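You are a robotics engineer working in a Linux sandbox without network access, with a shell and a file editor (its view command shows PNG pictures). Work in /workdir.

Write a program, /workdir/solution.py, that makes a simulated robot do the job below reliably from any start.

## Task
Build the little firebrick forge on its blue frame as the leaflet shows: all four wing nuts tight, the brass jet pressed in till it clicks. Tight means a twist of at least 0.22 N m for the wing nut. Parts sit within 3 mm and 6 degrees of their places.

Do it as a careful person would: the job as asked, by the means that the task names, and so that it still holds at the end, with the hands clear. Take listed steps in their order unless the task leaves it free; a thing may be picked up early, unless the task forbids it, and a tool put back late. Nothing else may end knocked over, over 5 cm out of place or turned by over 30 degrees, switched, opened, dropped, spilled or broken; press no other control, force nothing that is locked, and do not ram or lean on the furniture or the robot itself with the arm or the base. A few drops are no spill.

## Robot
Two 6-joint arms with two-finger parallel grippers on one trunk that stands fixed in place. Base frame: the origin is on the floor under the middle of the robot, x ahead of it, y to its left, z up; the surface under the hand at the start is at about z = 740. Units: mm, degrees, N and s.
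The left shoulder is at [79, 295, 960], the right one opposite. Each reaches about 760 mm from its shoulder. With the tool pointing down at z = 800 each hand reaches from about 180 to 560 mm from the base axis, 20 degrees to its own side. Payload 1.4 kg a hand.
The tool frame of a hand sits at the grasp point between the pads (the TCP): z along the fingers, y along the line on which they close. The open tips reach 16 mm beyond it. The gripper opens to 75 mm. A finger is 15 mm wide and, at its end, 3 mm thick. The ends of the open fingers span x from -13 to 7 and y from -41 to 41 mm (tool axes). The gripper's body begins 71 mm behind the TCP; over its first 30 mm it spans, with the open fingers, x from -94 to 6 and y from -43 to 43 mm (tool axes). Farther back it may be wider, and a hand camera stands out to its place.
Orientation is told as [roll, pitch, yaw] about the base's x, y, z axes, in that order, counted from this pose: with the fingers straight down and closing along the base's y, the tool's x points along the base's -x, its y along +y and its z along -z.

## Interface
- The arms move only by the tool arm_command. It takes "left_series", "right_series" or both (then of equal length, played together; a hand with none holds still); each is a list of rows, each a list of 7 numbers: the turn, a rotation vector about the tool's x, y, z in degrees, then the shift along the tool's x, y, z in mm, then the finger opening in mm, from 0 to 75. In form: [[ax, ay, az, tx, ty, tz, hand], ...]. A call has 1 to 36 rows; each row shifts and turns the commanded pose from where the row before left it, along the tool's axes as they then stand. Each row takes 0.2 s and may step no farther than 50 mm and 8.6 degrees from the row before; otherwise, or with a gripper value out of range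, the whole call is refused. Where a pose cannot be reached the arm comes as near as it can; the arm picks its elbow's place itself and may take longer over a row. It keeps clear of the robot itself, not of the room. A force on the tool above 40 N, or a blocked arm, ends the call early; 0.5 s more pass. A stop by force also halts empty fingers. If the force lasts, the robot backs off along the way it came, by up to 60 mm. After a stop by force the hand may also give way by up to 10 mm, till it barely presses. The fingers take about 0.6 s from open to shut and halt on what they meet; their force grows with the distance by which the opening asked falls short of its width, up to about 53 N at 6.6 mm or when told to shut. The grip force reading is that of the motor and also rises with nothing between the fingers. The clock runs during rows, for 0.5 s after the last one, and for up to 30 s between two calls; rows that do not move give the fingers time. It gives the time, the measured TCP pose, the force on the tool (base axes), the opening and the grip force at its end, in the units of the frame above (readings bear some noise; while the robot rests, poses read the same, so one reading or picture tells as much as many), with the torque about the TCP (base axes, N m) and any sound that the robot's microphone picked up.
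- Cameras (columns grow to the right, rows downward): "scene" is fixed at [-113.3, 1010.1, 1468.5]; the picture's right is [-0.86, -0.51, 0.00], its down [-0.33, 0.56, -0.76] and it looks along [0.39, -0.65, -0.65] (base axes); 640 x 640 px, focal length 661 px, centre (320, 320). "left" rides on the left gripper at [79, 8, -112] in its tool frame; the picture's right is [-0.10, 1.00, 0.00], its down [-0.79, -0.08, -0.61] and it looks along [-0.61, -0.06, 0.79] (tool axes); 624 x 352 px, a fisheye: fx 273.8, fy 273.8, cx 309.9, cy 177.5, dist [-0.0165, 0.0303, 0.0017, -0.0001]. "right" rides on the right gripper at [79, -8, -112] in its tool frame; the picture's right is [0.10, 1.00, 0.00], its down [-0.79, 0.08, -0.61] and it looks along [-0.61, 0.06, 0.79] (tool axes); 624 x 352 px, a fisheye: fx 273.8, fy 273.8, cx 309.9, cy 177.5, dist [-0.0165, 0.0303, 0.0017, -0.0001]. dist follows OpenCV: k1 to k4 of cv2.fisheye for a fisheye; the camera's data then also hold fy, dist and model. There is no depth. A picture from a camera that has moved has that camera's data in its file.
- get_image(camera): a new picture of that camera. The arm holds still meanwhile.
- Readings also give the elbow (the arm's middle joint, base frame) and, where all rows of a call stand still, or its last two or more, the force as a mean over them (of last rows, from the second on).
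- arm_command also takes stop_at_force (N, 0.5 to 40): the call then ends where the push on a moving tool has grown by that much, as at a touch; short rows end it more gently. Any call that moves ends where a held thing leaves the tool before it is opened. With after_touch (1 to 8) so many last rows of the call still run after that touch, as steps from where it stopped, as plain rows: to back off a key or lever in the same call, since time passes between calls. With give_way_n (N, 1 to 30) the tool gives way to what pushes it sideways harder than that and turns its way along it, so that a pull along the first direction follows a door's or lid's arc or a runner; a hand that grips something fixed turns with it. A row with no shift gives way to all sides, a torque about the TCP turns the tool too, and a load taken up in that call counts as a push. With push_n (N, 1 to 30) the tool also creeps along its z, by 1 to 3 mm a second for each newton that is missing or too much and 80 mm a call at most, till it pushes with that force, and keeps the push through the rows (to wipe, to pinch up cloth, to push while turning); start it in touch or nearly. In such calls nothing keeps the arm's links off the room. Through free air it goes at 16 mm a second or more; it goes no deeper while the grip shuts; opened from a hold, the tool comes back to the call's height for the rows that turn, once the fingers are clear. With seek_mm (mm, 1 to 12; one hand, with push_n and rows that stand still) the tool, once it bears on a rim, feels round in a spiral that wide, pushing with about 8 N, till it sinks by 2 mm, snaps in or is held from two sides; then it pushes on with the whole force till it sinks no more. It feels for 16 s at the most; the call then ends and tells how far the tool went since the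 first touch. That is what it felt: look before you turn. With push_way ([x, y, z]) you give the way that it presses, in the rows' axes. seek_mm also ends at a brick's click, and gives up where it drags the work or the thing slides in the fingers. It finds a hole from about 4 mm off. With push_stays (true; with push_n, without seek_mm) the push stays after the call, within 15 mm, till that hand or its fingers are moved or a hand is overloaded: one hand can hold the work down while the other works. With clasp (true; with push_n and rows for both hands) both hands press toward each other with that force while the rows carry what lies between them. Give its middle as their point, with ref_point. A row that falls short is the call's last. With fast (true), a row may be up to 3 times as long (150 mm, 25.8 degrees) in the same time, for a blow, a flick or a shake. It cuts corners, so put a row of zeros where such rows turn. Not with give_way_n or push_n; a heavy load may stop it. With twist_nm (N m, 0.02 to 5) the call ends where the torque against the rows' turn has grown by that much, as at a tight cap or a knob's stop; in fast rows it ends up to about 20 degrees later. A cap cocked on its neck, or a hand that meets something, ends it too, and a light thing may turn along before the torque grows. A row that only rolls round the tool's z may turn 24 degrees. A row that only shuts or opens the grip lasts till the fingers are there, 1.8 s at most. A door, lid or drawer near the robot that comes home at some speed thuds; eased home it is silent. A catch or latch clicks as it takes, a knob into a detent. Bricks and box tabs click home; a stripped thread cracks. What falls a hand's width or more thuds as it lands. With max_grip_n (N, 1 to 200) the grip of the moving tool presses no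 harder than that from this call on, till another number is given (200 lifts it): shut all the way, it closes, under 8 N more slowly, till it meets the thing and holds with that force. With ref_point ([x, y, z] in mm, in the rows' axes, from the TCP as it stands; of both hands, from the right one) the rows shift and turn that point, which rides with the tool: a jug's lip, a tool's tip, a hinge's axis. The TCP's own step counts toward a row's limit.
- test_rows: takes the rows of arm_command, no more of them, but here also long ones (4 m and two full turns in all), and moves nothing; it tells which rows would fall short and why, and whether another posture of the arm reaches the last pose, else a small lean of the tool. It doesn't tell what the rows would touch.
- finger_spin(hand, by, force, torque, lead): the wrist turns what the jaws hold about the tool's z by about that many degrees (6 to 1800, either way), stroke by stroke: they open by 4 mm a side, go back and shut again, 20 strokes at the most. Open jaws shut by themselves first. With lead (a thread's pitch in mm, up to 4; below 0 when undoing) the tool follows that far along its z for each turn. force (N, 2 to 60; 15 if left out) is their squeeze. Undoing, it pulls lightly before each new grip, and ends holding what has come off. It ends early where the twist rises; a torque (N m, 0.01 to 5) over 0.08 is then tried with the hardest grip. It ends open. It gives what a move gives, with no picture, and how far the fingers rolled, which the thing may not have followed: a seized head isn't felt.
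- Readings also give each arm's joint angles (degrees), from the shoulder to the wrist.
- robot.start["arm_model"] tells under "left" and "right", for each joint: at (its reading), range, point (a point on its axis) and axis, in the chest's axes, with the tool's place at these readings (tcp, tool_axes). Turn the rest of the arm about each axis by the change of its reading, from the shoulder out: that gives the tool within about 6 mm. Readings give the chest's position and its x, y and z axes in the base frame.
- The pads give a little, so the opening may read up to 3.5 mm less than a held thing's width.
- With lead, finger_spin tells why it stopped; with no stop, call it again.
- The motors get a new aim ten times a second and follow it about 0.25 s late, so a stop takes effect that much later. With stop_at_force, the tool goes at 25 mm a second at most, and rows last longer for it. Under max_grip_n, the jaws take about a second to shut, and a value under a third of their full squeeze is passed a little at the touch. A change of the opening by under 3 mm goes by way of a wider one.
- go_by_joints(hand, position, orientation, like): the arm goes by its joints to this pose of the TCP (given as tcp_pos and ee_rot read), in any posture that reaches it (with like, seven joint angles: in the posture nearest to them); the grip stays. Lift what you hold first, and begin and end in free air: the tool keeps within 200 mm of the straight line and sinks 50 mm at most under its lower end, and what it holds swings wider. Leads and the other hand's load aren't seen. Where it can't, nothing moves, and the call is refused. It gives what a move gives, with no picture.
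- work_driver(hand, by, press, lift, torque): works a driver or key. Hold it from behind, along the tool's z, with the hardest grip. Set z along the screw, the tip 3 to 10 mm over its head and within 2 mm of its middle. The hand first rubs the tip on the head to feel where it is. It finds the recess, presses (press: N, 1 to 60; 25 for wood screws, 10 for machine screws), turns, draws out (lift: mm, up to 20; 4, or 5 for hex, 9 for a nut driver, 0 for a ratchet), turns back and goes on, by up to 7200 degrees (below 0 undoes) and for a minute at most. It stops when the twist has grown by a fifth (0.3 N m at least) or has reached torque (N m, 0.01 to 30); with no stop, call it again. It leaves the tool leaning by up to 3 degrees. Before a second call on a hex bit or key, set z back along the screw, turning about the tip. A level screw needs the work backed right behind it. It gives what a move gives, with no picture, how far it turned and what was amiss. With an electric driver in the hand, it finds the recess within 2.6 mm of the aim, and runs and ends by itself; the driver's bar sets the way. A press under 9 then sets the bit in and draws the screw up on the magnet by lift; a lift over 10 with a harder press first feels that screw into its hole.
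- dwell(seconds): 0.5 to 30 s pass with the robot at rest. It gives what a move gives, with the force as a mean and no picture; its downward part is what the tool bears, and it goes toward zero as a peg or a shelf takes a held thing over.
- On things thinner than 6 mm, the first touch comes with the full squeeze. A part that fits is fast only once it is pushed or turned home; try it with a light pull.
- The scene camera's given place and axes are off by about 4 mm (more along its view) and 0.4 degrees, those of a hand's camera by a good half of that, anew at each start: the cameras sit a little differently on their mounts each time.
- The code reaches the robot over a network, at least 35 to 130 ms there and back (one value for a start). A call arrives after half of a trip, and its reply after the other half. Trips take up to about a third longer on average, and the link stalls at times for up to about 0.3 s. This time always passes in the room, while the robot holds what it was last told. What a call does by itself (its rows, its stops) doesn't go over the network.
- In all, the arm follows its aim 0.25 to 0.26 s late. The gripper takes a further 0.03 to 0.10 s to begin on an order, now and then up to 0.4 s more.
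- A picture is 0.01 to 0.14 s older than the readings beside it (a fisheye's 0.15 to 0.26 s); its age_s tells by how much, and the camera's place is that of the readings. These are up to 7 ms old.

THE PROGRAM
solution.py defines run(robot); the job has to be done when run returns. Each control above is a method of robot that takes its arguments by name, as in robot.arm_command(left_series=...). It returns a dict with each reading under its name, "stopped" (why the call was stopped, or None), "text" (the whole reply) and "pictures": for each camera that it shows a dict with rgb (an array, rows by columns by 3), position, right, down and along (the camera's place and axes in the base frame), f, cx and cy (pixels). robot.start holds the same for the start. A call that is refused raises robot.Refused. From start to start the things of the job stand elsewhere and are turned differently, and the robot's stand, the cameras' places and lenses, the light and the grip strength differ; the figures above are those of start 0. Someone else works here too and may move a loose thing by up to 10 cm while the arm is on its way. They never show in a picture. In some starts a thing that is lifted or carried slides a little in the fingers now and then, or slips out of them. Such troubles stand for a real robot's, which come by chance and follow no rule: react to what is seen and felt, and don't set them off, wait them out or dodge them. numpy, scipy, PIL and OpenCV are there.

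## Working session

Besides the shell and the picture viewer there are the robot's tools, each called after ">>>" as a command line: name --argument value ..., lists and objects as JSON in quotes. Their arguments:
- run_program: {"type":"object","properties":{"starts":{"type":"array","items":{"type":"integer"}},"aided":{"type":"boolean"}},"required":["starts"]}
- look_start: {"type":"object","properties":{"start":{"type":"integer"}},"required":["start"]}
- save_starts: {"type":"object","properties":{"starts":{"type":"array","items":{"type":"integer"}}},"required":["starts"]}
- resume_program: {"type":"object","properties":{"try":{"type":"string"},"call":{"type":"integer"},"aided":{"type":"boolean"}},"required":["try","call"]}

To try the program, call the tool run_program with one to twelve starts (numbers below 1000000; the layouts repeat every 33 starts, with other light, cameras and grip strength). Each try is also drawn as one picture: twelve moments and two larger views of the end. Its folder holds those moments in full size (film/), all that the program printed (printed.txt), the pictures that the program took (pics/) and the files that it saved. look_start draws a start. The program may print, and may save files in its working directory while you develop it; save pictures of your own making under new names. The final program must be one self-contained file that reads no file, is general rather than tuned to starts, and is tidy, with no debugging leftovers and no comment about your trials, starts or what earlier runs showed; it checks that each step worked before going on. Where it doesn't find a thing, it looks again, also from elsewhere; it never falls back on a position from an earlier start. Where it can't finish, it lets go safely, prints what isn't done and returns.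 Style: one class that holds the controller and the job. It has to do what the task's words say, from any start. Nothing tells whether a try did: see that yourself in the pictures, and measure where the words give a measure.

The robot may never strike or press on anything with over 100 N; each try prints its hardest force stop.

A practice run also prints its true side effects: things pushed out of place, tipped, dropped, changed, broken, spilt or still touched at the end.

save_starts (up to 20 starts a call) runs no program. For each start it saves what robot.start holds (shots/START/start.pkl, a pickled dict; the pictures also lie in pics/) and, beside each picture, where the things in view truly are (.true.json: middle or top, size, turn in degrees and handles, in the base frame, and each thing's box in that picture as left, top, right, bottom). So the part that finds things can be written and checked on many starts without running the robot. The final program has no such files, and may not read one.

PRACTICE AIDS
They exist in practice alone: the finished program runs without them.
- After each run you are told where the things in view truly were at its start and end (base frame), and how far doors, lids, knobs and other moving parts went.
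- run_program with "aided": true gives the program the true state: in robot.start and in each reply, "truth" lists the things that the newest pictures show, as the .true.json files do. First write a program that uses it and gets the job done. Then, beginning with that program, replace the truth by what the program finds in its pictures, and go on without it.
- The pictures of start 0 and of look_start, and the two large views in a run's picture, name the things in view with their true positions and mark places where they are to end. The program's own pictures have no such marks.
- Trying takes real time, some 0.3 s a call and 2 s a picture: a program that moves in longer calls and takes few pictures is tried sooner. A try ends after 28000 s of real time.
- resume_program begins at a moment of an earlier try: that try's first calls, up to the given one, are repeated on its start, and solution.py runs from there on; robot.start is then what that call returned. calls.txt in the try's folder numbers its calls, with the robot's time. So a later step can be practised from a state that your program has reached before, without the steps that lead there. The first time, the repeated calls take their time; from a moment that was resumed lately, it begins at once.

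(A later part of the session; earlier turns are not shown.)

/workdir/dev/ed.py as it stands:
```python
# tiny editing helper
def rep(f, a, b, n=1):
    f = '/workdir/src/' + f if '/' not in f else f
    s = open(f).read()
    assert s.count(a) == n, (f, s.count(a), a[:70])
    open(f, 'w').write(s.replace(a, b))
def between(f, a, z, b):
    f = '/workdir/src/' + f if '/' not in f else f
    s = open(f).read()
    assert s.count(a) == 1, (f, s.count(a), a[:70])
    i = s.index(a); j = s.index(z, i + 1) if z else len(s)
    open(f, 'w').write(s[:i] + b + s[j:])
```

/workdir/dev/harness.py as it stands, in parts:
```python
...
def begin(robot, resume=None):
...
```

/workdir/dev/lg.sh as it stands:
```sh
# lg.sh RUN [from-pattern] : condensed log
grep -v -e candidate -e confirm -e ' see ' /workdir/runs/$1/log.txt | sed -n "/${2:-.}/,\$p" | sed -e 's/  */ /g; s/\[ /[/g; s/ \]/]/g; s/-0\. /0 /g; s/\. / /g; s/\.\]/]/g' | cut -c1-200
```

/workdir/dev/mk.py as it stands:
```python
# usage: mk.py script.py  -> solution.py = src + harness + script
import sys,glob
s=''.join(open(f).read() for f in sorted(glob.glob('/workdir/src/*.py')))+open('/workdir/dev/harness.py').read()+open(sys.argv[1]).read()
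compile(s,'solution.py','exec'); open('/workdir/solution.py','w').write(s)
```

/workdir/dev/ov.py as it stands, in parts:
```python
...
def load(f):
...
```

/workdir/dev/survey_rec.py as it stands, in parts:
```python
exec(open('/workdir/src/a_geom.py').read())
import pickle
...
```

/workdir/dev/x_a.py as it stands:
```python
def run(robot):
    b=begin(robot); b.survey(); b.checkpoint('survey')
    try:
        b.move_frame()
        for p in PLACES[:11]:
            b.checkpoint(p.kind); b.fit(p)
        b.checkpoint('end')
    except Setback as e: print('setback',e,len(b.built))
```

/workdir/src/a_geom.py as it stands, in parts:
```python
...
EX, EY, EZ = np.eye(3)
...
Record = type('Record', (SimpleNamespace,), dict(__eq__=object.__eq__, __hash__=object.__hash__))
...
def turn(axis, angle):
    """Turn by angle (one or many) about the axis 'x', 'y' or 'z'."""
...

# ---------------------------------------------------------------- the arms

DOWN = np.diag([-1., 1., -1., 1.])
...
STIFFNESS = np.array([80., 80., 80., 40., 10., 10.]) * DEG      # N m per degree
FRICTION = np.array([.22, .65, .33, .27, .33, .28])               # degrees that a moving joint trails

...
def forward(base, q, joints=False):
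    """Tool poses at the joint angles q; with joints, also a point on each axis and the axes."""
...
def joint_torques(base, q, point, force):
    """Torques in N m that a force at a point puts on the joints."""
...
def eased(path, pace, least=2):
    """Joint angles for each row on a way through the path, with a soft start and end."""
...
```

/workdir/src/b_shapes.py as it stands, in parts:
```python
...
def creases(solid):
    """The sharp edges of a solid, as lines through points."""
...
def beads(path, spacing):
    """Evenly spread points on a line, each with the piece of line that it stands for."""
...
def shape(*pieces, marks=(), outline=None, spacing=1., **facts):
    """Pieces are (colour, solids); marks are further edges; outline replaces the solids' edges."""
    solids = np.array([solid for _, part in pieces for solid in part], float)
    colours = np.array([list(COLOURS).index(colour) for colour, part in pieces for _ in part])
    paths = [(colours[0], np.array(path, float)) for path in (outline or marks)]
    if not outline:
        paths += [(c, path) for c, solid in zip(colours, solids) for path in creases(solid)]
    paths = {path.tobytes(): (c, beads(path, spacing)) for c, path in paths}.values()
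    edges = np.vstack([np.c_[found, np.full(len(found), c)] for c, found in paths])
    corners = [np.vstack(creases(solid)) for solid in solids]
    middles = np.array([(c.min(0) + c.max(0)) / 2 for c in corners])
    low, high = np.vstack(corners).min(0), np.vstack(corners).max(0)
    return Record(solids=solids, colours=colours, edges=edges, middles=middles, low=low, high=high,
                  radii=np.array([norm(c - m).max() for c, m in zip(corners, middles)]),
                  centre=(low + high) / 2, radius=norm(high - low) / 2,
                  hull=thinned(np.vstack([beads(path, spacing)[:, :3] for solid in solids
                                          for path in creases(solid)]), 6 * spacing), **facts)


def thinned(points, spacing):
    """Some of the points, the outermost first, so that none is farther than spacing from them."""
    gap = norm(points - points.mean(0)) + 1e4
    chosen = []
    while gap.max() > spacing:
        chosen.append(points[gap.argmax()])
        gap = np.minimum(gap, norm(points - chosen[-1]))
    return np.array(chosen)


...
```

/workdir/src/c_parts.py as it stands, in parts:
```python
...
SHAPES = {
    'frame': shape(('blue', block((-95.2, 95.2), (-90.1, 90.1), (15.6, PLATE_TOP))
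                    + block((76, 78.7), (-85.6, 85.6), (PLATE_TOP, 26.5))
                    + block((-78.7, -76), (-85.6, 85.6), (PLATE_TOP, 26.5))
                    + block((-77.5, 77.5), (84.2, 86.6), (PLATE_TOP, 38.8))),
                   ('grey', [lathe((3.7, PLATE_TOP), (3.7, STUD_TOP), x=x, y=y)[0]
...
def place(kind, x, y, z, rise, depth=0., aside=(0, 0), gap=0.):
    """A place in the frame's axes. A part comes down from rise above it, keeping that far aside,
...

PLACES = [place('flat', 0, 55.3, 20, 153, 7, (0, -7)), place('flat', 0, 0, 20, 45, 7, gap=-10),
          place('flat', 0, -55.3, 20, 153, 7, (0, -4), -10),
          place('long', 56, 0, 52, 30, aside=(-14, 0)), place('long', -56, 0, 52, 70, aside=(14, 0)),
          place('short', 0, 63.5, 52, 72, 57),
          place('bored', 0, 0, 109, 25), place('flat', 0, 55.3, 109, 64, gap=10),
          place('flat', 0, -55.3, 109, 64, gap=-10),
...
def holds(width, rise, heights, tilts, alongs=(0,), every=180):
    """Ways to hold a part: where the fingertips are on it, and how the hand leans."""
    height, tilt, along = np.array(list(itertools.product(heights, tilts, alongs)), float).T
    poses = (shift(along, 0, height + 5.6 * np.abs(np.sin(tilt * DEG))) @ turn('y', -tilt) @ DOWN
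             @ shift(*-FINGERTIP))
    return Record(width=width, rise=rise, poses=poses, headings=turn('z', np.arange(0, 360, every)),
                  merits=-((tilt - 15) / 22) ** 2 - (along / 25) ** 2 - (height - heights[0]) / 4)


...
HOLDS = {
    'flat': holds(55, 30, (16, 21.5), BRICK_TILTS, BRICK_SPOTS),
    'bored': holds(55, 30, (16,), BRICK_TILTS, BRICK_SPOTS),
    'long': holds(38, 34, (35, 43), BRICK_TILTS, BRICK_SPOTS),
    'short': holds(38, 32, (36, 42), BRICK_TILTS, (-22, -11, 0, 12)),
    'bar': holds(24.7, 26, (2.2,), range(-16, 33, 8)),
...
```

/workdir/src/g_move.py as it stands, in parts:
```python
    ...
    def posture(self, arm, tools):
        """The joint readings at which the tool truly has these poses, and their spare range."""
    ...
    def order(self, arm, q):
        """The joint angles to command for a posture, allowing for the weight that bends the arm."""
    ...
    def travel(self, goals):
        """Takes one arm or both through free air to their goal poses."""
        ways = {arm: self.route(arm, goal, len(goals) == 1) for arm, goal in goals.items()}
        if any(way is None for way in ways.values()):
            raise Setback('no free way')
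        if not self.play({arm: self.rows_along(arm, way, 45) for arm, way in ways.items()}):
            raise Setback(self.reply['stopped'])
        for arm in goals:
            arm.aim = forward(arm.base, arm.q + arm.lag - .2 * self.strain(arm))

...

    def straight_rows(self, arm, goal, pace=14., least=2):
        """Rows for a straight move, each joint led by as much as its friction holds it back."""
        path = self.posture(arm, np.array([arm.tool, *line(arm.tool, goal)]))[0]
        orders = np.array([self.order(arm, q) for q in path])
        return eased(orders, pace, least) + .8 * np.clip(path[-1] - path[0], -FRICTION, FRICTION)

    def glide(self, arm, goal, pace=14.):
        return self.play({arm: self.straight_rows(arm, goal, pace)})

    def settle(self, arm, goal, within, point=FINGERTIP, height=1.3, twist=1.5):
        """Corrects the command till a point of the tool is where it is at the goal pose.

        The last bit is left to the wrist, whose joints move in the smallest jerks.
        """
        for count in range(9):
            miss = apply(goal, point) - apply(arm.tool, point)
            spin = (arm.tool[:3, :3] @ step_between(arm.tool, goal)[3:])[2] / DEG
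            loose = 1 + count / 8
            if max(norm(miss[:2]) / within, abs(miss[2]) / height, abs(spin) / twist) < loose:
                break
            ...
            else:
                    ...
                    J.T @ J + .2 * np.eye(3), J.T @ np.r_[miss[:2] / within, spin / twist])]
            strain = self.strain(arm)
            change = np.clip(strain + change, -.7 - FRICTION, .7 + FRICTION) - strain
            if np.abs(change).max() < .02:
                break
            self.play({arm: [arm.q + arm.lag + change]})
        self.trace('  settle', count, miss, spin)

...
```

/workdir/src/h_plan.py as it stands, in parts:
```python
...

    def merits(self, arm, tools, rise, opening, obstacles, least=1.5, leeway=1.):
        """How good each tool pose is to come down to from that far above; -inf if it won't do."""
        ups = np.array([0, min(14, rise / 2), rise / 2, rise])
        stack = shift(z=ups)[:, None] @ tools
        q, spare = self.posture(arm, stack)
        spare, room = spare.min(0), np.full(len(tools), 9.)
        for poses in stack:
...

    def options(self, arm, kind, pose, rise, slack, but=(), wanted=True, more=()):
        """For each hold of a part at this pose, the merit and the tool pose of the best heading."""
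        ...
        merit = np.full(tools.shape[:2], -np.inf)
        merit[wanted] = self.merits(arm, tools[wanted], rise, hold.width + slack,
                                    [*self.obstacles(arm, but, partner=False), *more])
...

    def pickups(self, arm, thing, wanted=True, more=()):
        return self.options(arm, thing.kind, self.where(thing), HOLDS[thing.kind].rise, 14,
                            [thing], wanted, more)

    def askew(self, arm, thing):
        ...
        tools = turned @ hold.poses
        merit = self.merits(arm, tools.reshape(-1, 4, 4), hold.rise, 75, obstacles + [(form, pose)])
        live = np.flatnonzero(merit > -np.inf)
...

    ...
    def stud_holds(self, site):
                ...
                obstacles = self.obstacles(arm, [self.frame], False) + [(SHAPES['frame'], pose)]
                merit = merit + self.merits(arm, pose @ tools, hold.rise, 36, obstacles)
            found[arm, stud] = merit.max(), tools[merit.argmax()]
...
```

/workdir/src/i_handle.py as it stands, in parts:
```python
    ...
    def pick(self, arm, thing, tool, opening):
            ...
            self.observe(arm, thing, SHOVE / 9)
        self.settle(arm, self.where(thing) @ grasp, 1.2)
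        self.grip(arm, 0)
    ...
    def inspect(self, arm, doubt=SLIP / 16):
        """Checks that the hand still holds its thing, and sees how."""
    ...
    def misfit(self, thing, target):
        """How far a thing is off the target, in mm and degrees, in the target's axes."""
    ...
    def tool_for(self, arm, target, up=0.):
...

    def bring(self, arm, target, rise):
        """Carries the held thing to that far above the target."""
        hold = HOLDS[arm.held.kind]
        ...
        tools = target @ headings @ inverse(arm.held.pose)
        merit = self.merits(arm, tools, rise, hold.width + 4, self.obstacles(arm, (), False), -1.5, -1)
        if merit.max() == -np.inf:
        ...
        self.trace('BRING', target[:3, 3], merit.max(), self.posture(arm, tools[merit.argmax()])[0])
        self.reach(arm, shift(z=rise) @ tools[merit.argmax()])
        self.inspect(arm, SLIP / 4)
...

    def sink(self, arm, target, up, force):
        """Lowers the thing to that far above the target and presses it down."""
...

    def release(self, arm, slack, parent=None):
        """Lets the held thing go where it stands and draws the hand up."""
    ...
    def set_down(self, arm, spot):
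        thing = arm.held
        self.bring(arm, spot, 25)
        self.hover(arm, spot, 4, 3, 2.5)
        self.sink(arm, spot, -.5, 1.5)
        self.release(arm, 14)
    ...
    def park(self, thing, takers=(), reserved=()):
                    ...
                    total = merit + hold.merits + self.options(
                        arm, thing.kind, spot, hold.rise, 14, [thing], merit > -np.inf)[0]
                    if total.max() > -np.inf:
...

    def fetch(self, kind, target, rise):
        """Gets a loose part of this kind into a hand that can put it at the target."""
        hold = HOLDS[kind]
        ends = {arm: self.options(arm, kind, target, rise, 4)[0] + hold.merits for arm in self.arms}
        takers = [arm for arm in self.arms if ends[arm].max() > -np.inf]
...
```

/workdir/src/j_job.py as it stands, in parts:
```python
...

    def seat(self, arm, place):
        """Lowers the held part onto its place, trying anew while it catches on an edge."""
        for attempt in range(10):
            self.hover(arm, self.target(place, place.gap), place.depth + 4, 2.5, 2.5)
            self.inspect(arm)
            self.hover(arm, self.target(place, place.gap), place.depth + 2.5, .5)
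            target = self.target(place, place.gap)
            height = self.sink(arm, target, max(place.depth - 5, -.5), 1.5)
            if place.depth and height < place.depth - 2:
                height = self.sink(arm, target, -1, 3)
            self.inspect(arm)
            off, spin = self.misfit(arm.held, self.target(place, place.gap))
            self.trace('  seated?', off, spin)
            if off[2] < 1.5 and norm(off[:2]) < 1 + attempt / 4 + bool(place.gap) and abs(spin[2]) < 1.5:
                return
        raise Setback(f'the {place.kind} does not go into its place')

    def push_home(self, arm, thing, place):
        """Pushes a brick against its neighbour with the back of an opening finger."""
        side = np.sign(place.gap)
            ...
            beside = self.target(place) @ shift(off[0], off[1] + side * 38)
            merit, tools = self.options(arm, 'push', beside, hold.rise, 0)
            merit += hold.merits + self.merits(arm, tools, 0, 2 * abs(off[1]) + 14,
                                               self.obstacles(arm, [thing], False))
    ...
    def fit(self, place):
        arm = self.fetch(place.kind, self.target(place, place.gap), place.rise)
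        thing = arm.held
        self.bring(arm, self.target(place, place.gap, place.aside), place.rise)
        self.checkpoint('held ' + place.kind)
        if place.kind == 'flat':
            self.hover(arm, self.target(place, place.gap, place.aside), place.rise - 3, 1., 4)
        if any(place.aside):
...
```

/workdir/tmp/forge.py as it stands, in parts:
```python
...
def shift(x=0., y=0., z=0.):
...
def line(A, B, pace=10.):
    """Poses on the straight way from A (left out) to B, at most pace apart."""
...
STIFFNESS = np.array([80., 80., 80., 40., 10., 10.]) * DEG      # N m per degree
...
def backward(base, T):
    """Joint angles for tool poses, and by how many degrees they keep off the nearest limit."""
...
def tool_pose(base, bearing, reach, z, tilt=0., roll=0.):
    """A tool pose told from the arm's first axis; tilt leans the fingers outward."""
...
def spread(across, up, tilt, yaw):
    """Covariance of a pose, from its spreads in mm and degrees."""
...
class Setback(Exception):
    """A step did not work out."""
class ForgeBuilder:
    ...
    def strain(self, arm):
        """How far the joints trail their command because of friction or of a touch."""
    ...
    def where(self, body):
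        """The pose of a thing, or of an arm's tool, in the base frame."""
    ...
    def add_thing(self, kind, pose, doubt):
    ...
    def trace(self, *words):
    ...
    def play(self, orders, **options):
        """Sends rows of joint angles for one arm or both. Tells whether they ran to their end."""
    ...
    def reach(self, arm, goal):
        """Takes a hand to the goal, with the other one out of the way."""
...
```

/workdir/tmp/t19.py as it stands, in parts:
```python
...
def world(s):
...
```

View /workdir/tmp/m.png

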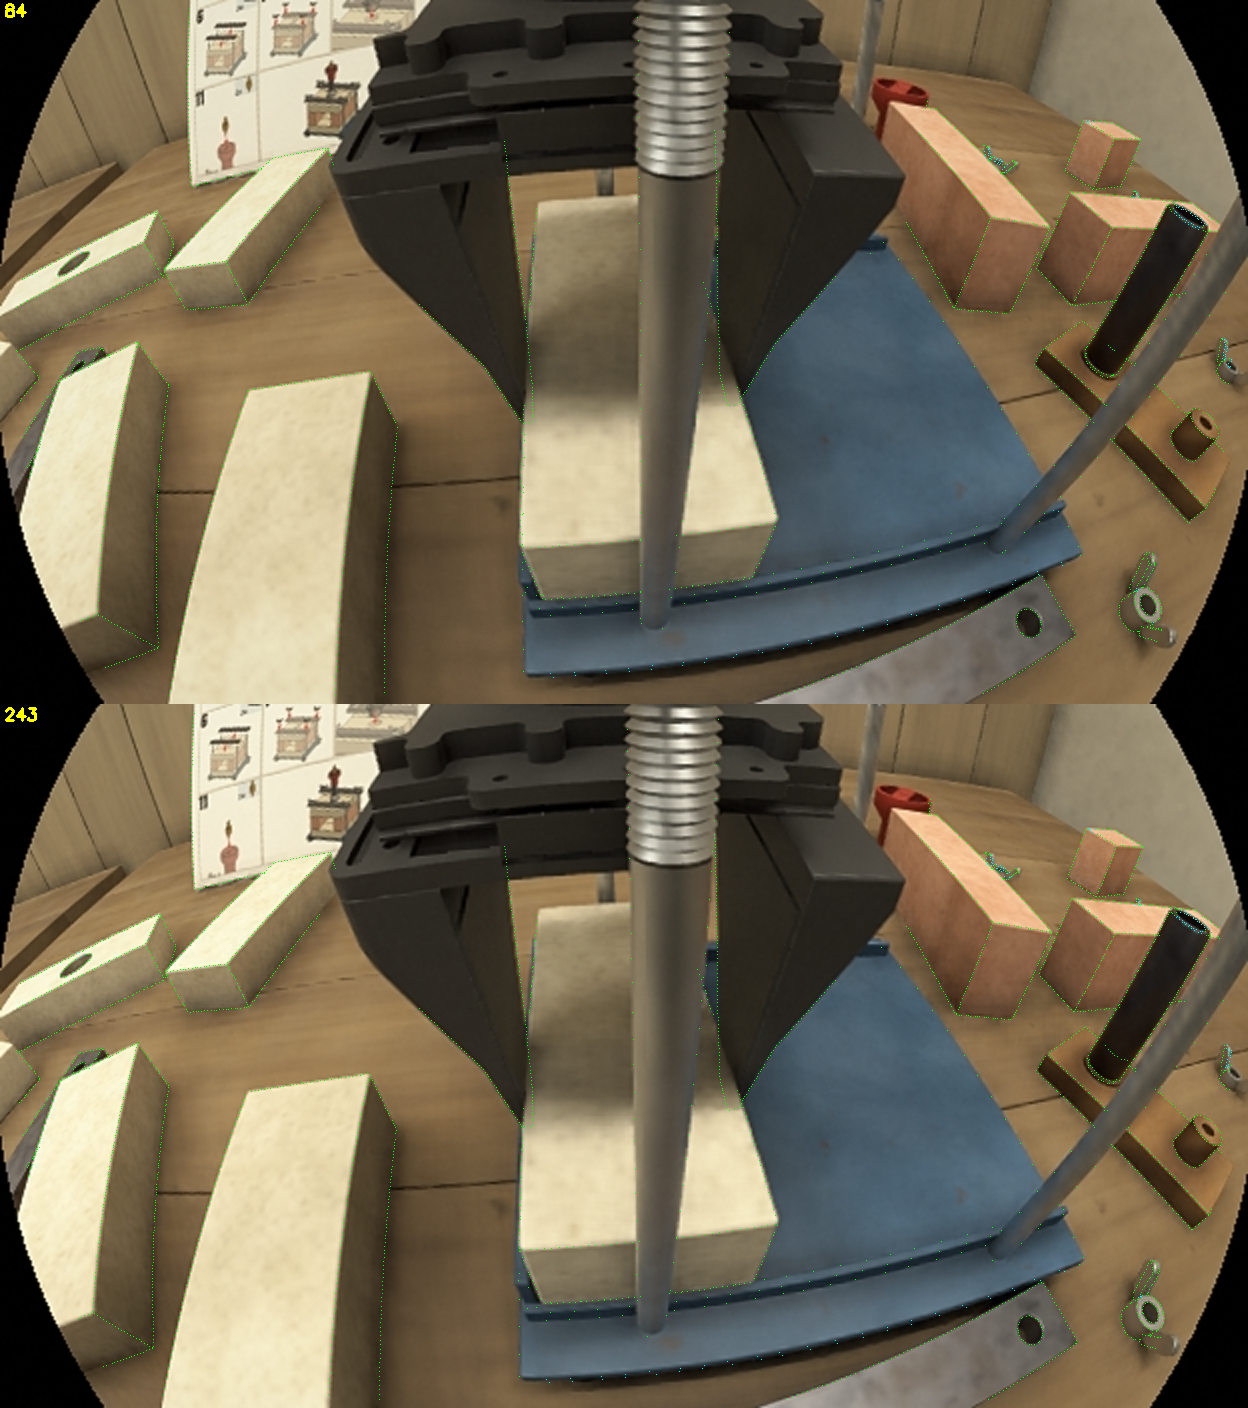

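```bash
cd /workdir && cat > tmp/t22.py <<'E'
import sys; sys.path.insert(0,'/workdir/dev')
from ov import *
prev=None
for n,hand,q,lag,ld,F,M,op,held,base,tool in load(f'/workdir/runs/{sys.argv[1]}/moves.pkl'):
    if hand!=(sys.argv[4] if len(sys.argv)>4 else 'left'): continue
    if int(sys.argv[2])<=n<=int(sys.argv[3]):
        f=lambda v:' '.join('%5.2f'%x for x in v)
        print(n,'dc',f(q+lag-prev[1]),'|dq',f(q-prev[0]),'|st',f(lag+ld/STIFFNESS),'|',' '.join('%.1f'%x for x in tool[:3,3]))
    prev=(q,q+lag)
E
python tmp/t22.py 017_start4 58 70;python tmp/t22.py 017_start4 97 108; python dev/ov.py 017_start9 2 1 73
```

```text
58 dc 23.16 29.46 -16.99 -11.43  2.72 15.72 |dq 22.91 28.22 -18.10 -11.02  2.91 15.69 |st  0.23  0.06  0.79 -0.12  0.17  0.09 | 485.8 144.6 812.5
60 dc  0.27  0.31  0.24 -0.62  0.19  0.11 |dq  0.25  0.48  0.08 -0.12  0.19  0.20 |st  0.25 -0.11  0.95 -0.62  0.18  0.00 | 486.0 147.2 808.7
61 dc  0.06 -0.06  0.08 -0.35  0.04 -0.06 |dq  0.09  0.01  0.30 -0.50  0.12 -0.01 |st  0.23 -0.18  0.73 -0.47  0.10 -0.06 | 486.6 148.1 807.3
62 dc -0.01 -0.07  0.30 -0.19 -0.06 -0.07 |dq  0.03 -0.04  0.60 -0.47 -0.01  0.02 |st  0.19 -0.21  0.43 -0.18  0.05 -0.15 | 485.4 148.8 805.1
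63 dc -0.41  2.98  1.79 -3.87 -0.21 -0.04 |dq -0.15  2.57  1.85 -3.69  0.01 -0.01 |st -0.07  0.21  0.37 -0.36 -0.17 -0.18 | 482.7 150.0 777.7
64 dc  0.00  0.00  0.00 -0.27 -0.29 -0.09 |dq  0.07  0.06 -0.05 -0.42 -0.24 -0.31 |st -0.14  0.15  0.42 -0.21 -0.22  0.04 | 484.6 149.8 777.5
65 dc  0.00  0.00  0.00  0.20 -0.38  0.13 |dq -0.05  0.01  0.11 -0.11 -0.47  0.01 |st -0.09  0.14  0.31  0.10 -0.14  0.17 | 483.8 148.0 777.0
66 dc -0.07 -0.23  0.09  0.18  0.45  0.20 |dq  0.14 -0.01  0.41  0.02  0.10  0.20 |st -0.29 -0.08 -0.01  0.26  0.22  0.17 | 482.0 150.3 775.5
67 dc -0.24 -0.22 -0.24  0.17  0.44  0.04 |dq -0.25 -0.01 -0.11  0.40  0.30  0.09 |st -0.28 -0.28 -0.13  0.03  0.36  0.12 | 480.7 149.4 776.1
68 dc -0.03 -0.21 -0.15 -0.15  0.22 -0.04 |dq -0.03  0.01 -0.18 -0.19  0.10  0.01 |st -0.28 -0.50 -0.10  0.07  0.48  0.08 | 482.4 148.8 776.6
69 dc -0.00  0.00 -0.00  0.00 -0.00  0.00 |dq -0.02 -0.08  0.10 -0.10  0.10  0.01 |st -0.26 -0.42 -0.20  0.18  0.38  0.08 | 482.5 148.8 776.8
70 dc  0.40 -3.40 -2.46  4.91 -0.44 -0.12 |dq  0.22 -1.80 -2.02  4.97 -0.09 -0.10 |st -0.08 -1.51 -0.36  0.12  0.02  0.06 | 479.3 151.0 798.7
97 dc  0.16 -2.23 -2.38  3.51 -0.45  0.09 |dq  0.35 -0.01 -1.80  2.61 -0.51  0.08 |st  0.03 -0.59 -0.06  0.18 -0.21 -0.12 | 366.5 54.0 805.9
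99 dc -0.06 -0.74  1.08 -1.09  0.30 -0.08 |dq -0.06  0.01  0.45 -0.57  0.21  0.00 |st  0.04 -1.34  0.56 -0.33 -0.12 -0.21 | 364.9 53.1 803.6
100 dc -0.04 -0.01  0.47 -0.64  0.17 -0.10 |dq -0.01 -0.04  0.07 -0.09 -0.00  0.00 |st  0.01 -1.31  0.96 -0.88  0.06 -0.31 | 364.6 53.3 803.6
101 dc -0.05 -0.04  0.07 -0.09  0.21 -0.11 |dq  0.08 -0.00  0.26 -0.49 -0.00 -0.10 |st -0.11 -1.35  0.77 -0.47  0.27 -0.33 | 365.9 53.8 802.6
102 dc -0.19 -0.00  0.26 -0.24  0.25 -0.03 |dq -0.11 -0.07  0.84 -1.11  0.09 -0.30 |st -0.20 -1.28  0.19  0.40  0.42 -0.06 | 365.9 54.3 799.9
103 dc -0.18 -0.07 -0.20  0.57  0.19  0.25 |dq -0.20 -0.07  0.12 -0.09  0.00  0.10 |st -0.19 -1.28 -0.14  1.06  0.61  0.09 | 365.3 53.2 799.9
104 dc -0.05 -0.07 -0.30 -0.09  0.20  0.19 |dq  0.11 -0.02 -0.20  0.31  0.02 -0.00 |st -0.35 -1.33 -0.24  0.66  0.79  0.28 | 365.7 54.2 800.8
105 dc -0.17 -0.02 -0.14  0.31  0.21  0.23 |dq -0.30 -0.02 -0.00  0.01  0.49  0.10 |st -0.23 -1.33 -0.38  0.96  0.50  0.41 | 365.6 53.6 800.9
106 dc  0.05 -0.02 -0.14  0.01 -0.20  0.15 |dq  0.01 -0.05  0.01 -0.01  0.01  0.20 |st -0.19 -1.30 -0.53  0.98  0.30  0.36 | 365.7 53.4 801.2
107 dc  0.06 -0.05 -0.15 -0.01 -0.21 -0.01 |dq -0.04  0.07 -0.43  0.59 -0.02  0.01 |st -0.10 -1.42 -0.25  0.38  0.12  0.34 | 365.1 53.1 802.4
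108 dc  0.41  2.00  1.54 -1.90 -0.63 -0.43 |dq  0.33  0.03  0.91 -1.31 -0.27 -0.11 |st -0.02  0.54  0.38 -0.21 -0.24  0.02 | 365.8 54.6 798.9
```

View /workdir/tmp/m.png

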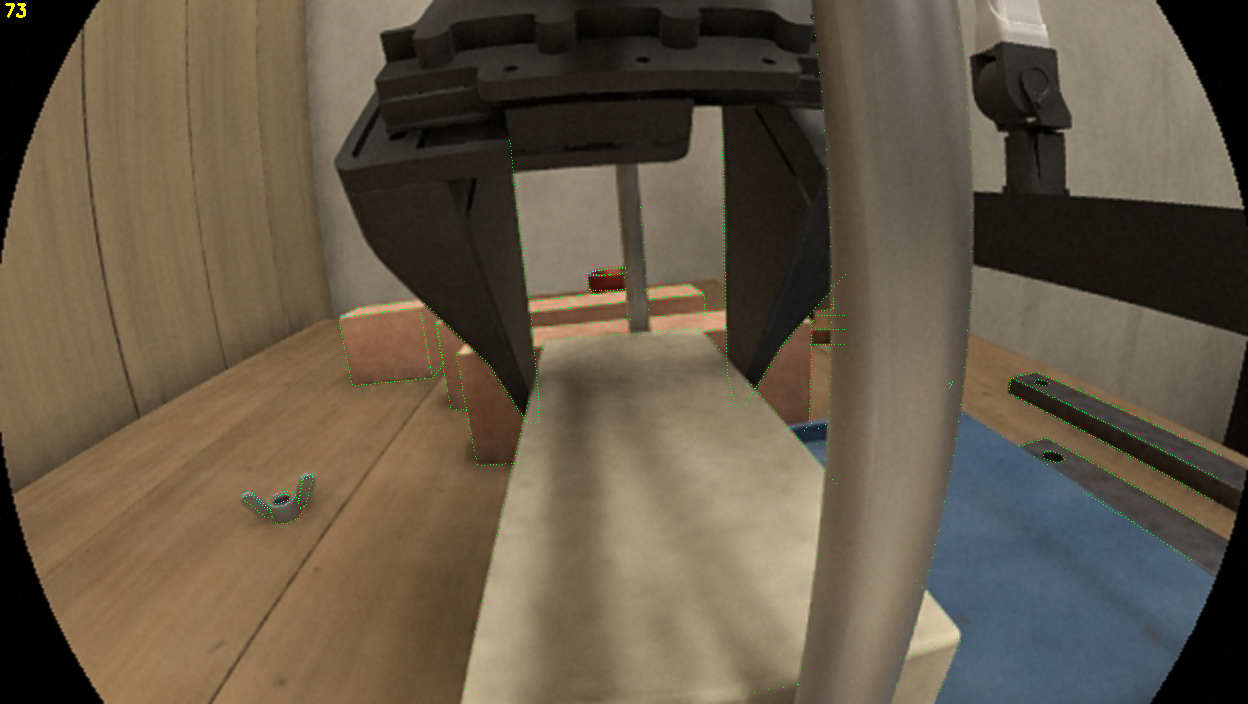

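```bash
cd /workdir && cat > dev/x_ramp.py <<'E'
def run(robot):
    b=begin(robot,('017_start4',56)); arm=b.arms[0]
    b.reach(arm,tool_pose(arm.base,-30,430,950,15,30))
    for j in range(6):
        for s in [1]*10+[-1]*20+[1]*10:
            d=np.zeros(6); d[j]=s*(.25 if j==1 else .15)
            b.play({arm:[arm.q+arm.lag+d]})
    for s in [1]*8+[-1]*16+[1]*16+[-1]*8:
        b.play({arm:[backward(arm.base,shift(z=2*s)@arm.aim)[0]]})
E
python dev/mk.py dev/x_ramp.py; grep CHECK runs/017_start4/log.txt
```

```text
[21 22] CHECKPOINT survey
[39 70] CHECKPOINT frame
[56 97] CHECKPOINT flat
[73 120] CHECKPOINT held flat
```

>>> resume_program --try "017_start4" --call 56

```text
start 4: the program ran to its end; ended at 340 s after 290 calls; force stops 0; side effects: none; picture: runs/018_start4/film.png
truly, at the start (base frame, mm): forge frame middle [494.0, -2.0, 822.0], turned -1.0 degrees; flat firebrick middle [327.0, 167.0, 756.0], turned 3.0 degrees; flat firebrick middle [507.0, 149.0, 756.0], turned 0.0 degrees; flat firebrick middle [363.0, 288.0, 756.0], turned 23.0 degrees; flat firebrick middle [581.0, 283.0, 756.0], turned -6.0 degrees; flat firebrick middle [399.0, 487.0, 756.0], turned -16.0 degrees; bored firebrick middle [554.0, 451.0, 756.0], turned -67.0 degrees; long firebrick middle [514.0, -163.0, 768.0], turned -103.0 degrees; clamp bar middle [273.0, 20.0, 745.0], turned -85.0 degrees; long firebrick middle [449.0, -304.0, 768.0], turned 180.0 degrees; clamp bar middle [333.0, 14.0, 745.0], turned 93.0 degrees; short firebrick middle [610.0, -454.0, 768.0], turned 101.0 degrees; burner nozzle middle [667.0, -98.0, 763.0], turned -112.0 degrees; burner pipe middle [375.0, -182.0, 796.0], turned -73.0 degrees; air bell middle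 [664.0, -217.0, 765.0], turned 135.0 degrees; wing nut middle [608.0, -302.0, 749.0], turned -160.0 degrees
truly, at the end (base frame, mm): forge frame middle [390.0, -2.0, 822.0], turned -2.0 degrees; flat firebrick middle [327.0, 167.0, 756.0], turned 3.0 degrees; flat firebrick middle [507.0, 149.0, 756.0], turned 0.0 degrees; flat firebrick middle [363.0, 288.0, 756.0], turned 23.0 degrees; flat firebrick middle [581.0, 283.0, 756.0], turned -6.0 degrees; flat firebrick middle [399.0, 487.0, 756.0], turned -16.0 degrees; bored firebrick middle [554.0, 451.0, 756.0], turned -67.0 degrees; long firebrick middle [514.0, -163.0, 768.0], turned -103.0 degrees; clamp bar middle [273.0, 20.0, 745.0], turned -85.0 degrees; long firebrick middle [449.0, -304.0, 768.0], turned 180.0 degrees; clamp bar middle [376.0, 378.0, 745.0], turned -180.0 degrees; short firebrick middle [610.0, -454.0, 768.0], turned 101.0 degrees; burner nozzle middle [667.0, -98.0, 763.0], turned -112.0 degrees; burner pipe middle [375.0, -182.0, 796.0], turned -73.0 degrees; air bell middle [664.0, -217.0, 765.0], turned 135.0 degrees; wing nut middle [608.0, -302.0, 749.0], turned -160.0 degrees
```

```bash
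cd /workdir && cat > tmp/t23.py <<'E'
import sys; sys.path.insert(0,'/workdir/dev')
from ov import *
D=[d for d in load(sorted(glob.glob('/workdir/runs/*'))[-1]+'/moves.pkl') if d[1]=='left']
q=np.array([d[2] for d in D]); lag=np.array([d[3] for d in D]); c=q+lag
im=np.full((6*150,1250,3),255,np.uint8); x=np.arange(len(q))*1240/len(q)
for j in range(6):
    y0=150*j+75
    for v in (-1,0,1): cv2.line(im,(0,y0-50*v),(1250,y0-50*v),(200,200,200),1)
    for v,col in (((c[:,j]-c[0,j])/2,(255,0,0)),((q[:,j]-c[0,j])/2,(0,160,0)),(lag[:,j],(0,0,255))):
        cv2.polylines(im,[np.c_[x,y0-50*v].astype(np.int32)],False,col,1,cv2.LINE_AA)
cv2.imwrite('/workdir/tmp/m.png',im); print(q[0])
E
python tmp/t23.py
```

```text
[-26.32  31.97  71.16  64.47  -1.31  28.09]
```

View /workdir/tmp/m.png

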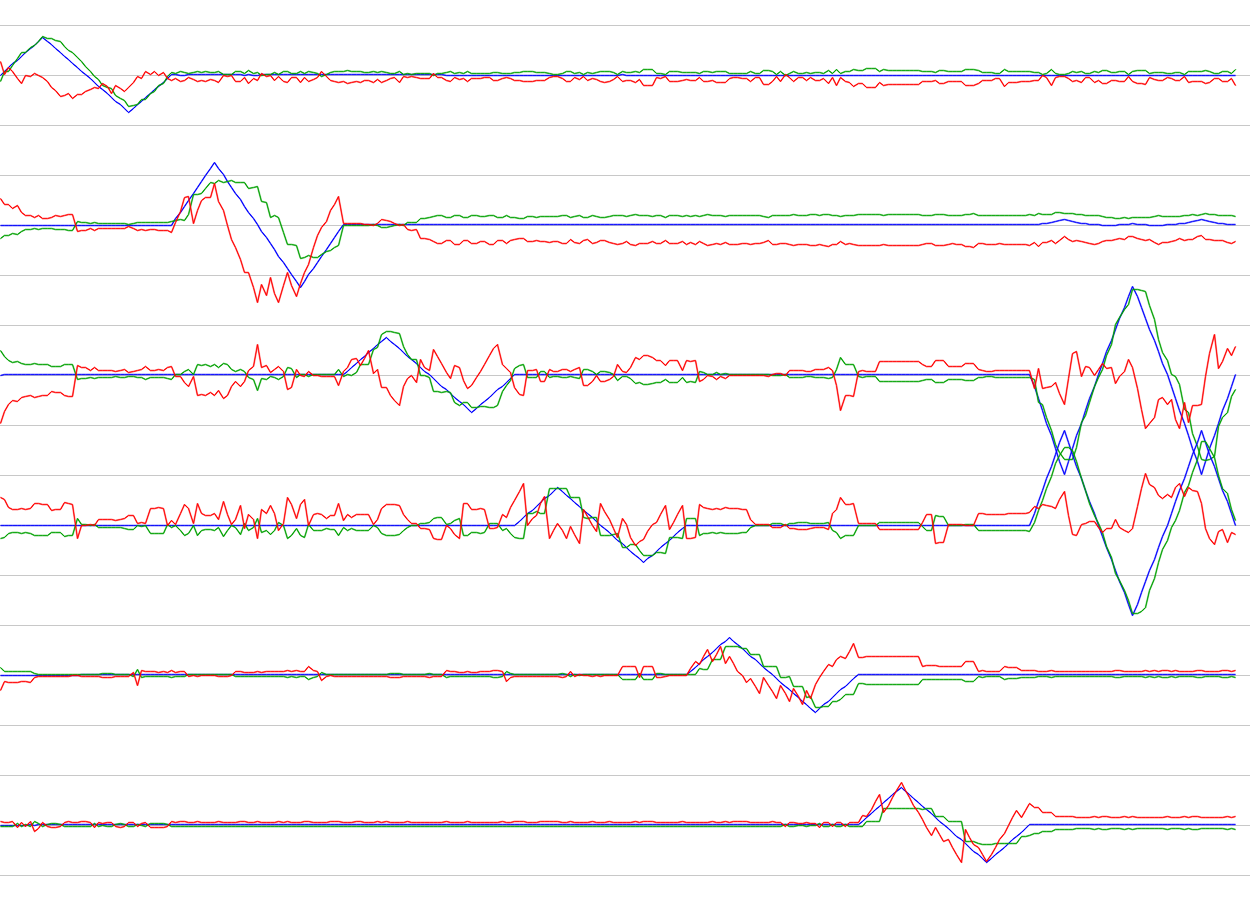

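```bash
cd /workdir
cat tmp/t19.py tmp/t20.py
```

```text
from t8 import *
import json,glob
def world(s):
    st=pickle.load(open(f'/workdir/shots/{s}/start.pkl','rb')); b=ForgeBuilder(Record(start=st))
    d=json.load(open(glob.glob(f'/workdir/shots/{s}/**/*scene.true.json',recursive=True)[0])); d=d if isinstance(d,list) else d['things']
    for t in d: b.add_thing(KIND[t['name']],truepose(t),spread(.4,.05,.03,.4))
    b.table=Record(front=175,back=1000,right=min(-490,min(t.pose[1,3] for t in b.things)-130),left=800)
    return b
if __name__=='__main__':
  if sys.argv[1]=='pick':
    t0=time.time()
    for s in eval(sys.argv[2]):
        b=world(s); o=[]
        for t in b.things[1:]:
            m=[b.options(a,t.kind,t.pose,40,14,[t])[0] for a in b.arms]
            if np.max(m)==-np.inf: 
                c=[x for a in b.arms for x in b.askew(a,t)]; x=max(c,key=lambda x:x[0]) if c else None
                o.append(f'{t.kind} {t.pose[:2,3]} {heading(t.pose):.0f} -> '+(f'm{x[0]:.0f} skew{x[3]} tilt{180-lean(x[2]):.0f} al{apply(HOLDS[t.kind].poses[x[1]],FINGERTIP)[0]:.0f};' if c else 'NONE;'))
        f=b.things[0].pose; print(s,f[:2,3],'%.0f'%heading(f),*o)
    print(time.time()-t0)
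  else:
    b=world(0)
    for yaw in (-90,-45,0):
      for x in (340,380,420,460):
        row=[]
        for y in (0,60,120):
            b.things=[]; F=shift(x,y,740)@turn('z',yaw); b.add_thing('frame',F,spread(1,1,1,1)); o=''
            for st in STEPS:
                P=F@shift(y=st.gap)@st.pose; rise=max(170-st.pose[2,3],35)
                m=[(b.options(a,st.kind,P,rise,4)[0]+HOLDS[st.kind].merits).max() for a in b.arms]
                o+='.lrB'[int(m[0]>-99)+2*int(m[1]>-99)]
                b.add_thing(st.kind,F@st.pose,spread(1,1,1,1))
            row.append(' '.join([o[:3],o[3:6],o[6:9],o[9:11],o[11:15],o[15:]]))
        print(yaw,x,' | '.join(row))
from t19 import *
for s in eval(sys.argv[1]):
    t0=time.time(); b=world(s); b.frame=b.things[0]; sw,w=b.choose_site(); t1=time.time()
    try: h=b.stud_holds(sw[-1]); o=[round(180-lean(t)) for t in h.values()]
    except Setback as e: o=e
    print(s,b.frame.pose[:2,3],sw[-1][:2,3],'%.0f'%heading(sw[-1]),[t.kind for t in w],o,'%.1f %.1f'%(t1-t0,time.time()-t1))
```

```bash
cd /workdir && python - <<'E'
import sys; sys.path.insert(0,'dev')
from ed import *
rep('a_geom.py','FRICTION = np.array([.22, .65, .33, .27, .33, .28])               #','FRICTION = np.array([.25, .9, .4, .3, .35, .35])                #')
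rep('b_shapes.py','''    low, high = np.vstack(corners).min(0), np.vstack(corners).max(0)
''','''    low, high = np.vstack(corners).min(0), np.vstack(corners).max(0)
    wires = [path for solid in solids for path in creases(solid)]
    wires += [path for solid in solids if solid[0] for path in np.stack(creases(solid), 1)[::5]]
''')
between('b_shapes.py','''                  hull=thinned(''','''

def thinned''','''                  hull=thinned(np.vstack([beads(path, spacing)[:, :3] for path in wires]),
                               5 * spacing), **facts)
''')
rep('a_geom.py','''# ---------------------------------------------------------------- the arms
''','''def climb(rise, aside=(0, 0), depth=0.):
    """Shifts along a way up by rise, which keeps aside once it is above depth."""
    ups = np.linspace(0, rise, int(rise / 14) + 2)
    return shift(*np.outer(aside[:2], ups > depth), ups)


# ---------------------------------------------------------------- the arms
''')
rep('h_plan.py','''    def merits(self, arm, tools, rise, opening, obstacles, least=1.5, leeway=1.):
        """How good each tool pose is to come down to from that far above; -inf if it won't do."""
        ups = np.array([0, min(14, rise / 2), rise / 2, rise])
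        stack = shift(z=ups)[:, None] @ tools
''','''    def merits(self, arm, tools, way, opening, obstacles, least=1.5, leeway=1.):
        """How good each tool pose is to come down to by this way; -inf if it won't do."""
        stack = way[:, None] @ tools
''')
rep('h_plan.py','def options(self, arm, kind, pose, rise, slack','def options(self, arm, kind, pose, way, slack')
rep('h_plan.py','self.merits(arm, tools[wanted], rise,','self.merits(arm, tools[wanted], way,')
rep('h_plan.py','HOLDS[thing.kind].rise, 14','HOLDS[thing.kind].way, 14')
rep('h_plan.py','hold.rise, 75','hold.way, 75')
rep('h_plan.py','hold.rise, 36','hold.way, 36')
rep('c_parts.py','''    return Record(width=width, rise=rise, poses=poses, headings=turn('z', np.arange(0, 360, every)),
''','''    return Record(width=width, rise=rise, way=climb(rise), poses=poses,
                  headings=turn('z', np.arange(0, 360, every)),
''')
rep('c_parts.py','(16, 21.5)','(16, 22.5)')
rep('c_parts.py',"place('flat', 0, 55.3, 20, 153, 7, (0, -7))","place('flat', 0, 55.3, 20, 153, 7, (0, -9))")
rep('i_handle.py','spot, hold.rise, 14','spot, hold.way, 14')
rep('i_handle.py','def fetch(self, kind, target, rise)','def fetch(self, kind, target, way)')
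rep('i_handle.py','kind, target, rise, 4)','kind, target, way, 4)')
rep('i_handle.py','''    def bring(self, arm, target, rise):
        """Carries the held thing to that far above the target."""''','''    def bring(self, arm, target, way):
        """Carries the held thing to the top of a way that leads down to the target."""''')
rep('i_handle.py','self.merits(arm, tools, rise,','self.merits(arm, tools, way,')
rep('i_handle.py','self.reach(arm, shift(z=rise) @ tools[merit.argmax()])','self.reach(arm, way[-1] @ tools[merit.argmax()])')
rep('i_handle.py','self.bring(arm, spot, 25)','self.bring(arm, spot, climb(25))')
rep('j_job.py','beside, hold.rise, 0)','beside, hold.way, 0)')
rep('j_job.py','self.merits(arm, tools, 0,','self.merits(arm, tools, climb(0),')
rep('j_job.py','''        arm = self.fetch(place.kind, self.target(place, place.gap), place.rise)
        thing = arm.held
        self.bring(arm, self.target(place, place.gap, place.aside), place.rise)
''','''        way = climb(place.rise, self.where(self.frame)[:2, :2] @ place.aside, place.depth)
        arm = self.fetch(place.kind, self.target(place, place.gap), way)
        thing = arm.held
        self.bring(arm, self.target(place, place.gap), way)
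''')
rep('g_move.py','''            arm.aim = forward(arm.base, arm.q + arm.lag - .2 * self.strain(arm))''','''            strain = self.strain(arm)
            excess = strain - np.clip(strain, -.6 - FRICTION, .6 + FRICTION)
            if np.abs(excess).max() > .2:
                self.trace('  excess', excess)
            arm.aim = forward(arm.base, arm.q + arm.lag - excess)
            arm.lag = arm.lag - excess''')
between('g_move.py','    def straight_rows(','    def glide(','''    def straight_rows(self, arm, goal, pace=14., least=2, start=None):
        """Rows for a straight move, each joint led by as much as its friction holds it back."""
        start = arm.tool if start is None else start
        path = self.posture(arm, np.array([start, *line(start, goal)]))[0]
        orders = np.array([self.order(arm, q) for q in path])
        return eased(orders, pace, least) + .9 * np.clip(path[-1] - path[0], -FRICTION, FRICTION)

''')
rep('g_move.py','''            change = np.clip(strain + change, -.7 - FRICTION, .7 + FRICTION) - strain
''','''            lead = .7 * np.clip(2 * change, -FRICTION, FRICTION)
            wanted = change + np.where((lead - strain) * change > .05, lead, strain)
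            change = np.clip(wanted, -.6 - 1.5 * FRICTION, .6 + 1.5 * FRICTION) - strain
''')
rep('g_move.py','''        for count in range(9):''','''        for count in range(7):''')
rep('g_move.py','loose = 1 + count / 8','loose = 1 + count / 6')
between('i_handle.py','    def sink(','    def release(','''    def sink(self, arm, target, heights, force):
        """Takes the thing to these heights above the target in turn, and presses it down."""
        poses = [arm.tool] + [self.tool_for(arm, target, up) for up in heights]
        rows = [row for start, goal in zip(poses, poses[1:])
                for row in self.straight_rows(arm, goal, 9., start=start)]
        foot = self.where(arm.held)[:3, 3]
        press = joint_torques(arm.base, arm.q, foot, -force * EZ) / STIFFNESS
        self.play({arm: [*rows, rows[-1] + press / 2, rows[-1] + press]})
        self.inspect(arm)

''')
rep('i_handle.py','self.sink(arm, spot, -.5, 1.5)','self.sink(arm, spot, [-1.5], 1.5)')
rep('i_handle.py','self.settle(arm, self.where(thing) @ grasp, 1.2)','self.settle(arm, self.where(thing) @ grasp, 1 + SHAPES[thing.kind].radius / 50)')
between('j_job.py','    def seat(','    def push_home(','''    def seat(self, arm, place):
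        """Lowers the held part onto its place, aiming anew for as long as it lands beside it."""
        trim, yaw = np.zeros(2), 0.
        for attempt in range(16):
            target = self.target(place, place.gap) @ shift(*trim) @ turn('z', yaw)
            self.sink(arm, target, [place.depth + 6, place.depth - 3], 1.5)
            off, spin = self.misfit(arm.held, self.target(place, place.gap))
            self.trace('  peck', trim, '->', off, spin, self.strain(arm))
            if 1.5 < off[2] < place.depth - 2:
                self.sink(arm, self.target(place, place.gap), [-2], 3)
                off, spin = self.misfit(arm.held, self.target(place, place.gap))
                self.trace('  sunk', off, spin, self.strain(arm))
            slack = np.array([1, 3 if place.gap else 1]) + attempt / 6
            if off[2] < 2.5 and all(np.abs(off[:2]) < slack) and abs(spin[2]) < slack[0]:
                return
            trim, yaw = np.clip(trim - .6 * off[:2], -6, 6), np.clip(yaw - .6 * spin[2], -2, 2)
        raise Setback(f'the {place.kind} does not go into its place')

''')
rep('j_job.py','place.rise - 3, 1., 4)','place.rise - 1, 1.3, 4)')
E
cat > tmp/t24.py <<'E'
from t19 import *
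b=world(0)
for yaw in eval(sys.argv[1]):
  for x in (380,410,440):
    row=[]
    for y in (0,60):
        b.things=[]; F=shift(x,y,740)@turn('z',yaw); b.frame=b.add_thing('frame',F,spread(1,1,1,1)); o=[]
        for st in PLACES:
            P=F@shift(y=st.gap)@st.pose; way=climb(st.rise,F[:2,:2]@st.aside,st.depth)
            m=[(b.options(a,st.kind,P,way,4)[0]+HOLDS[st.kind].merits).max() for a in b.arms]
            o.append('.lrB'[int(m[0]>-99)+2*int(m[1]>-99)])
            b.add_thing(st.kind,F@st.pose,spread(1,1,1,1))
        o=''.join(o); row.append(' '.join([o[:3],o[3:6],o[6:9],o[9:11],o[11:15],o[15:]]))
    print(yaw,x,' | '.join(row))
E
cd tmp; time (python t24.py '(-90,90,0)' > o1.txt & python t24.py '(180,-20,-70)' > o2.txt; wait); cat o1.txt o2.txt
```

```text
-90 380 BBB BBB BBB BB BBBB BBBB | BBB BBB BBB BB BBBB BBBB
-90 410 BBB BBB BBB BB BBBB BBBB | BBB BBB BBB BB BlBB BBBB
-90 440 BBB BBB BBB BB rlBB BBBB | BBB BBB BBB lB BlBB BBBB
90 380 BBB BBB BBB BB BBBB BBBB | BBB BBB BBB BB BBBB BBBB
90 410 BBB BBB BBB BB BBBB BBBB | BBB BBB BBB BB BBlB BBBB
90 440 BBB BBB BBB BB BBlr BBBB | BBB BBB BBB Bl BBlB BBBB
0 380 BBB BBB BBB BB BBBB BBBB | lBB BBB BBB BB BBBB BBBB
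0 410 BBr BBB BBB BB BBBB BBBB | BBB BBB BBB BB lBBB BBBB
0 440 BBB BBB BBB BB BBBB BBBB | BBB BBB BBB lB lBBB BBBB
180 380 BBB BBB BBB BB BBBB BBBB | BBl BBB BBB BB BBBB BBBB
180 410 BBB BBB BBB BB BBBB BBBB | BBB BBB BBB BB BBBl BBBB
180 440 BBl BBB BBB BB BBBB BBBB | BBB BBB BBB Bl BBBl BBBB
-20 380 BBB BBB BBB BB BBBB BBBB | lBB BBl BBB lB llBB BBBB
-20 410 BBB BBB BBB BB BBBB BBBB | lBB BBl BlB lB llBB BBBB
-20 440 BBr BBB BBB BB lBBB BBBB | lBB BBl BlB lB llBB BBBB
-70 380 BBB BBB BBB BB BBBB BBBB | BBB BBB BBB BB BlBB BBBB
-70 410 lBB BBB BBB BB llBB BBBB | BBB BBl BBB lB llBB BBBB
-70 440 lBB BBl BlB lB llBB BBBB | lBB BBl BlB lB llBB BBBB
real	0m54.442s
user	1m45.953s
sys	0m0.256s
```

```bash
cd /workdir && python dev/mk.py dev/x_a.py
```

```text
(no output)
```

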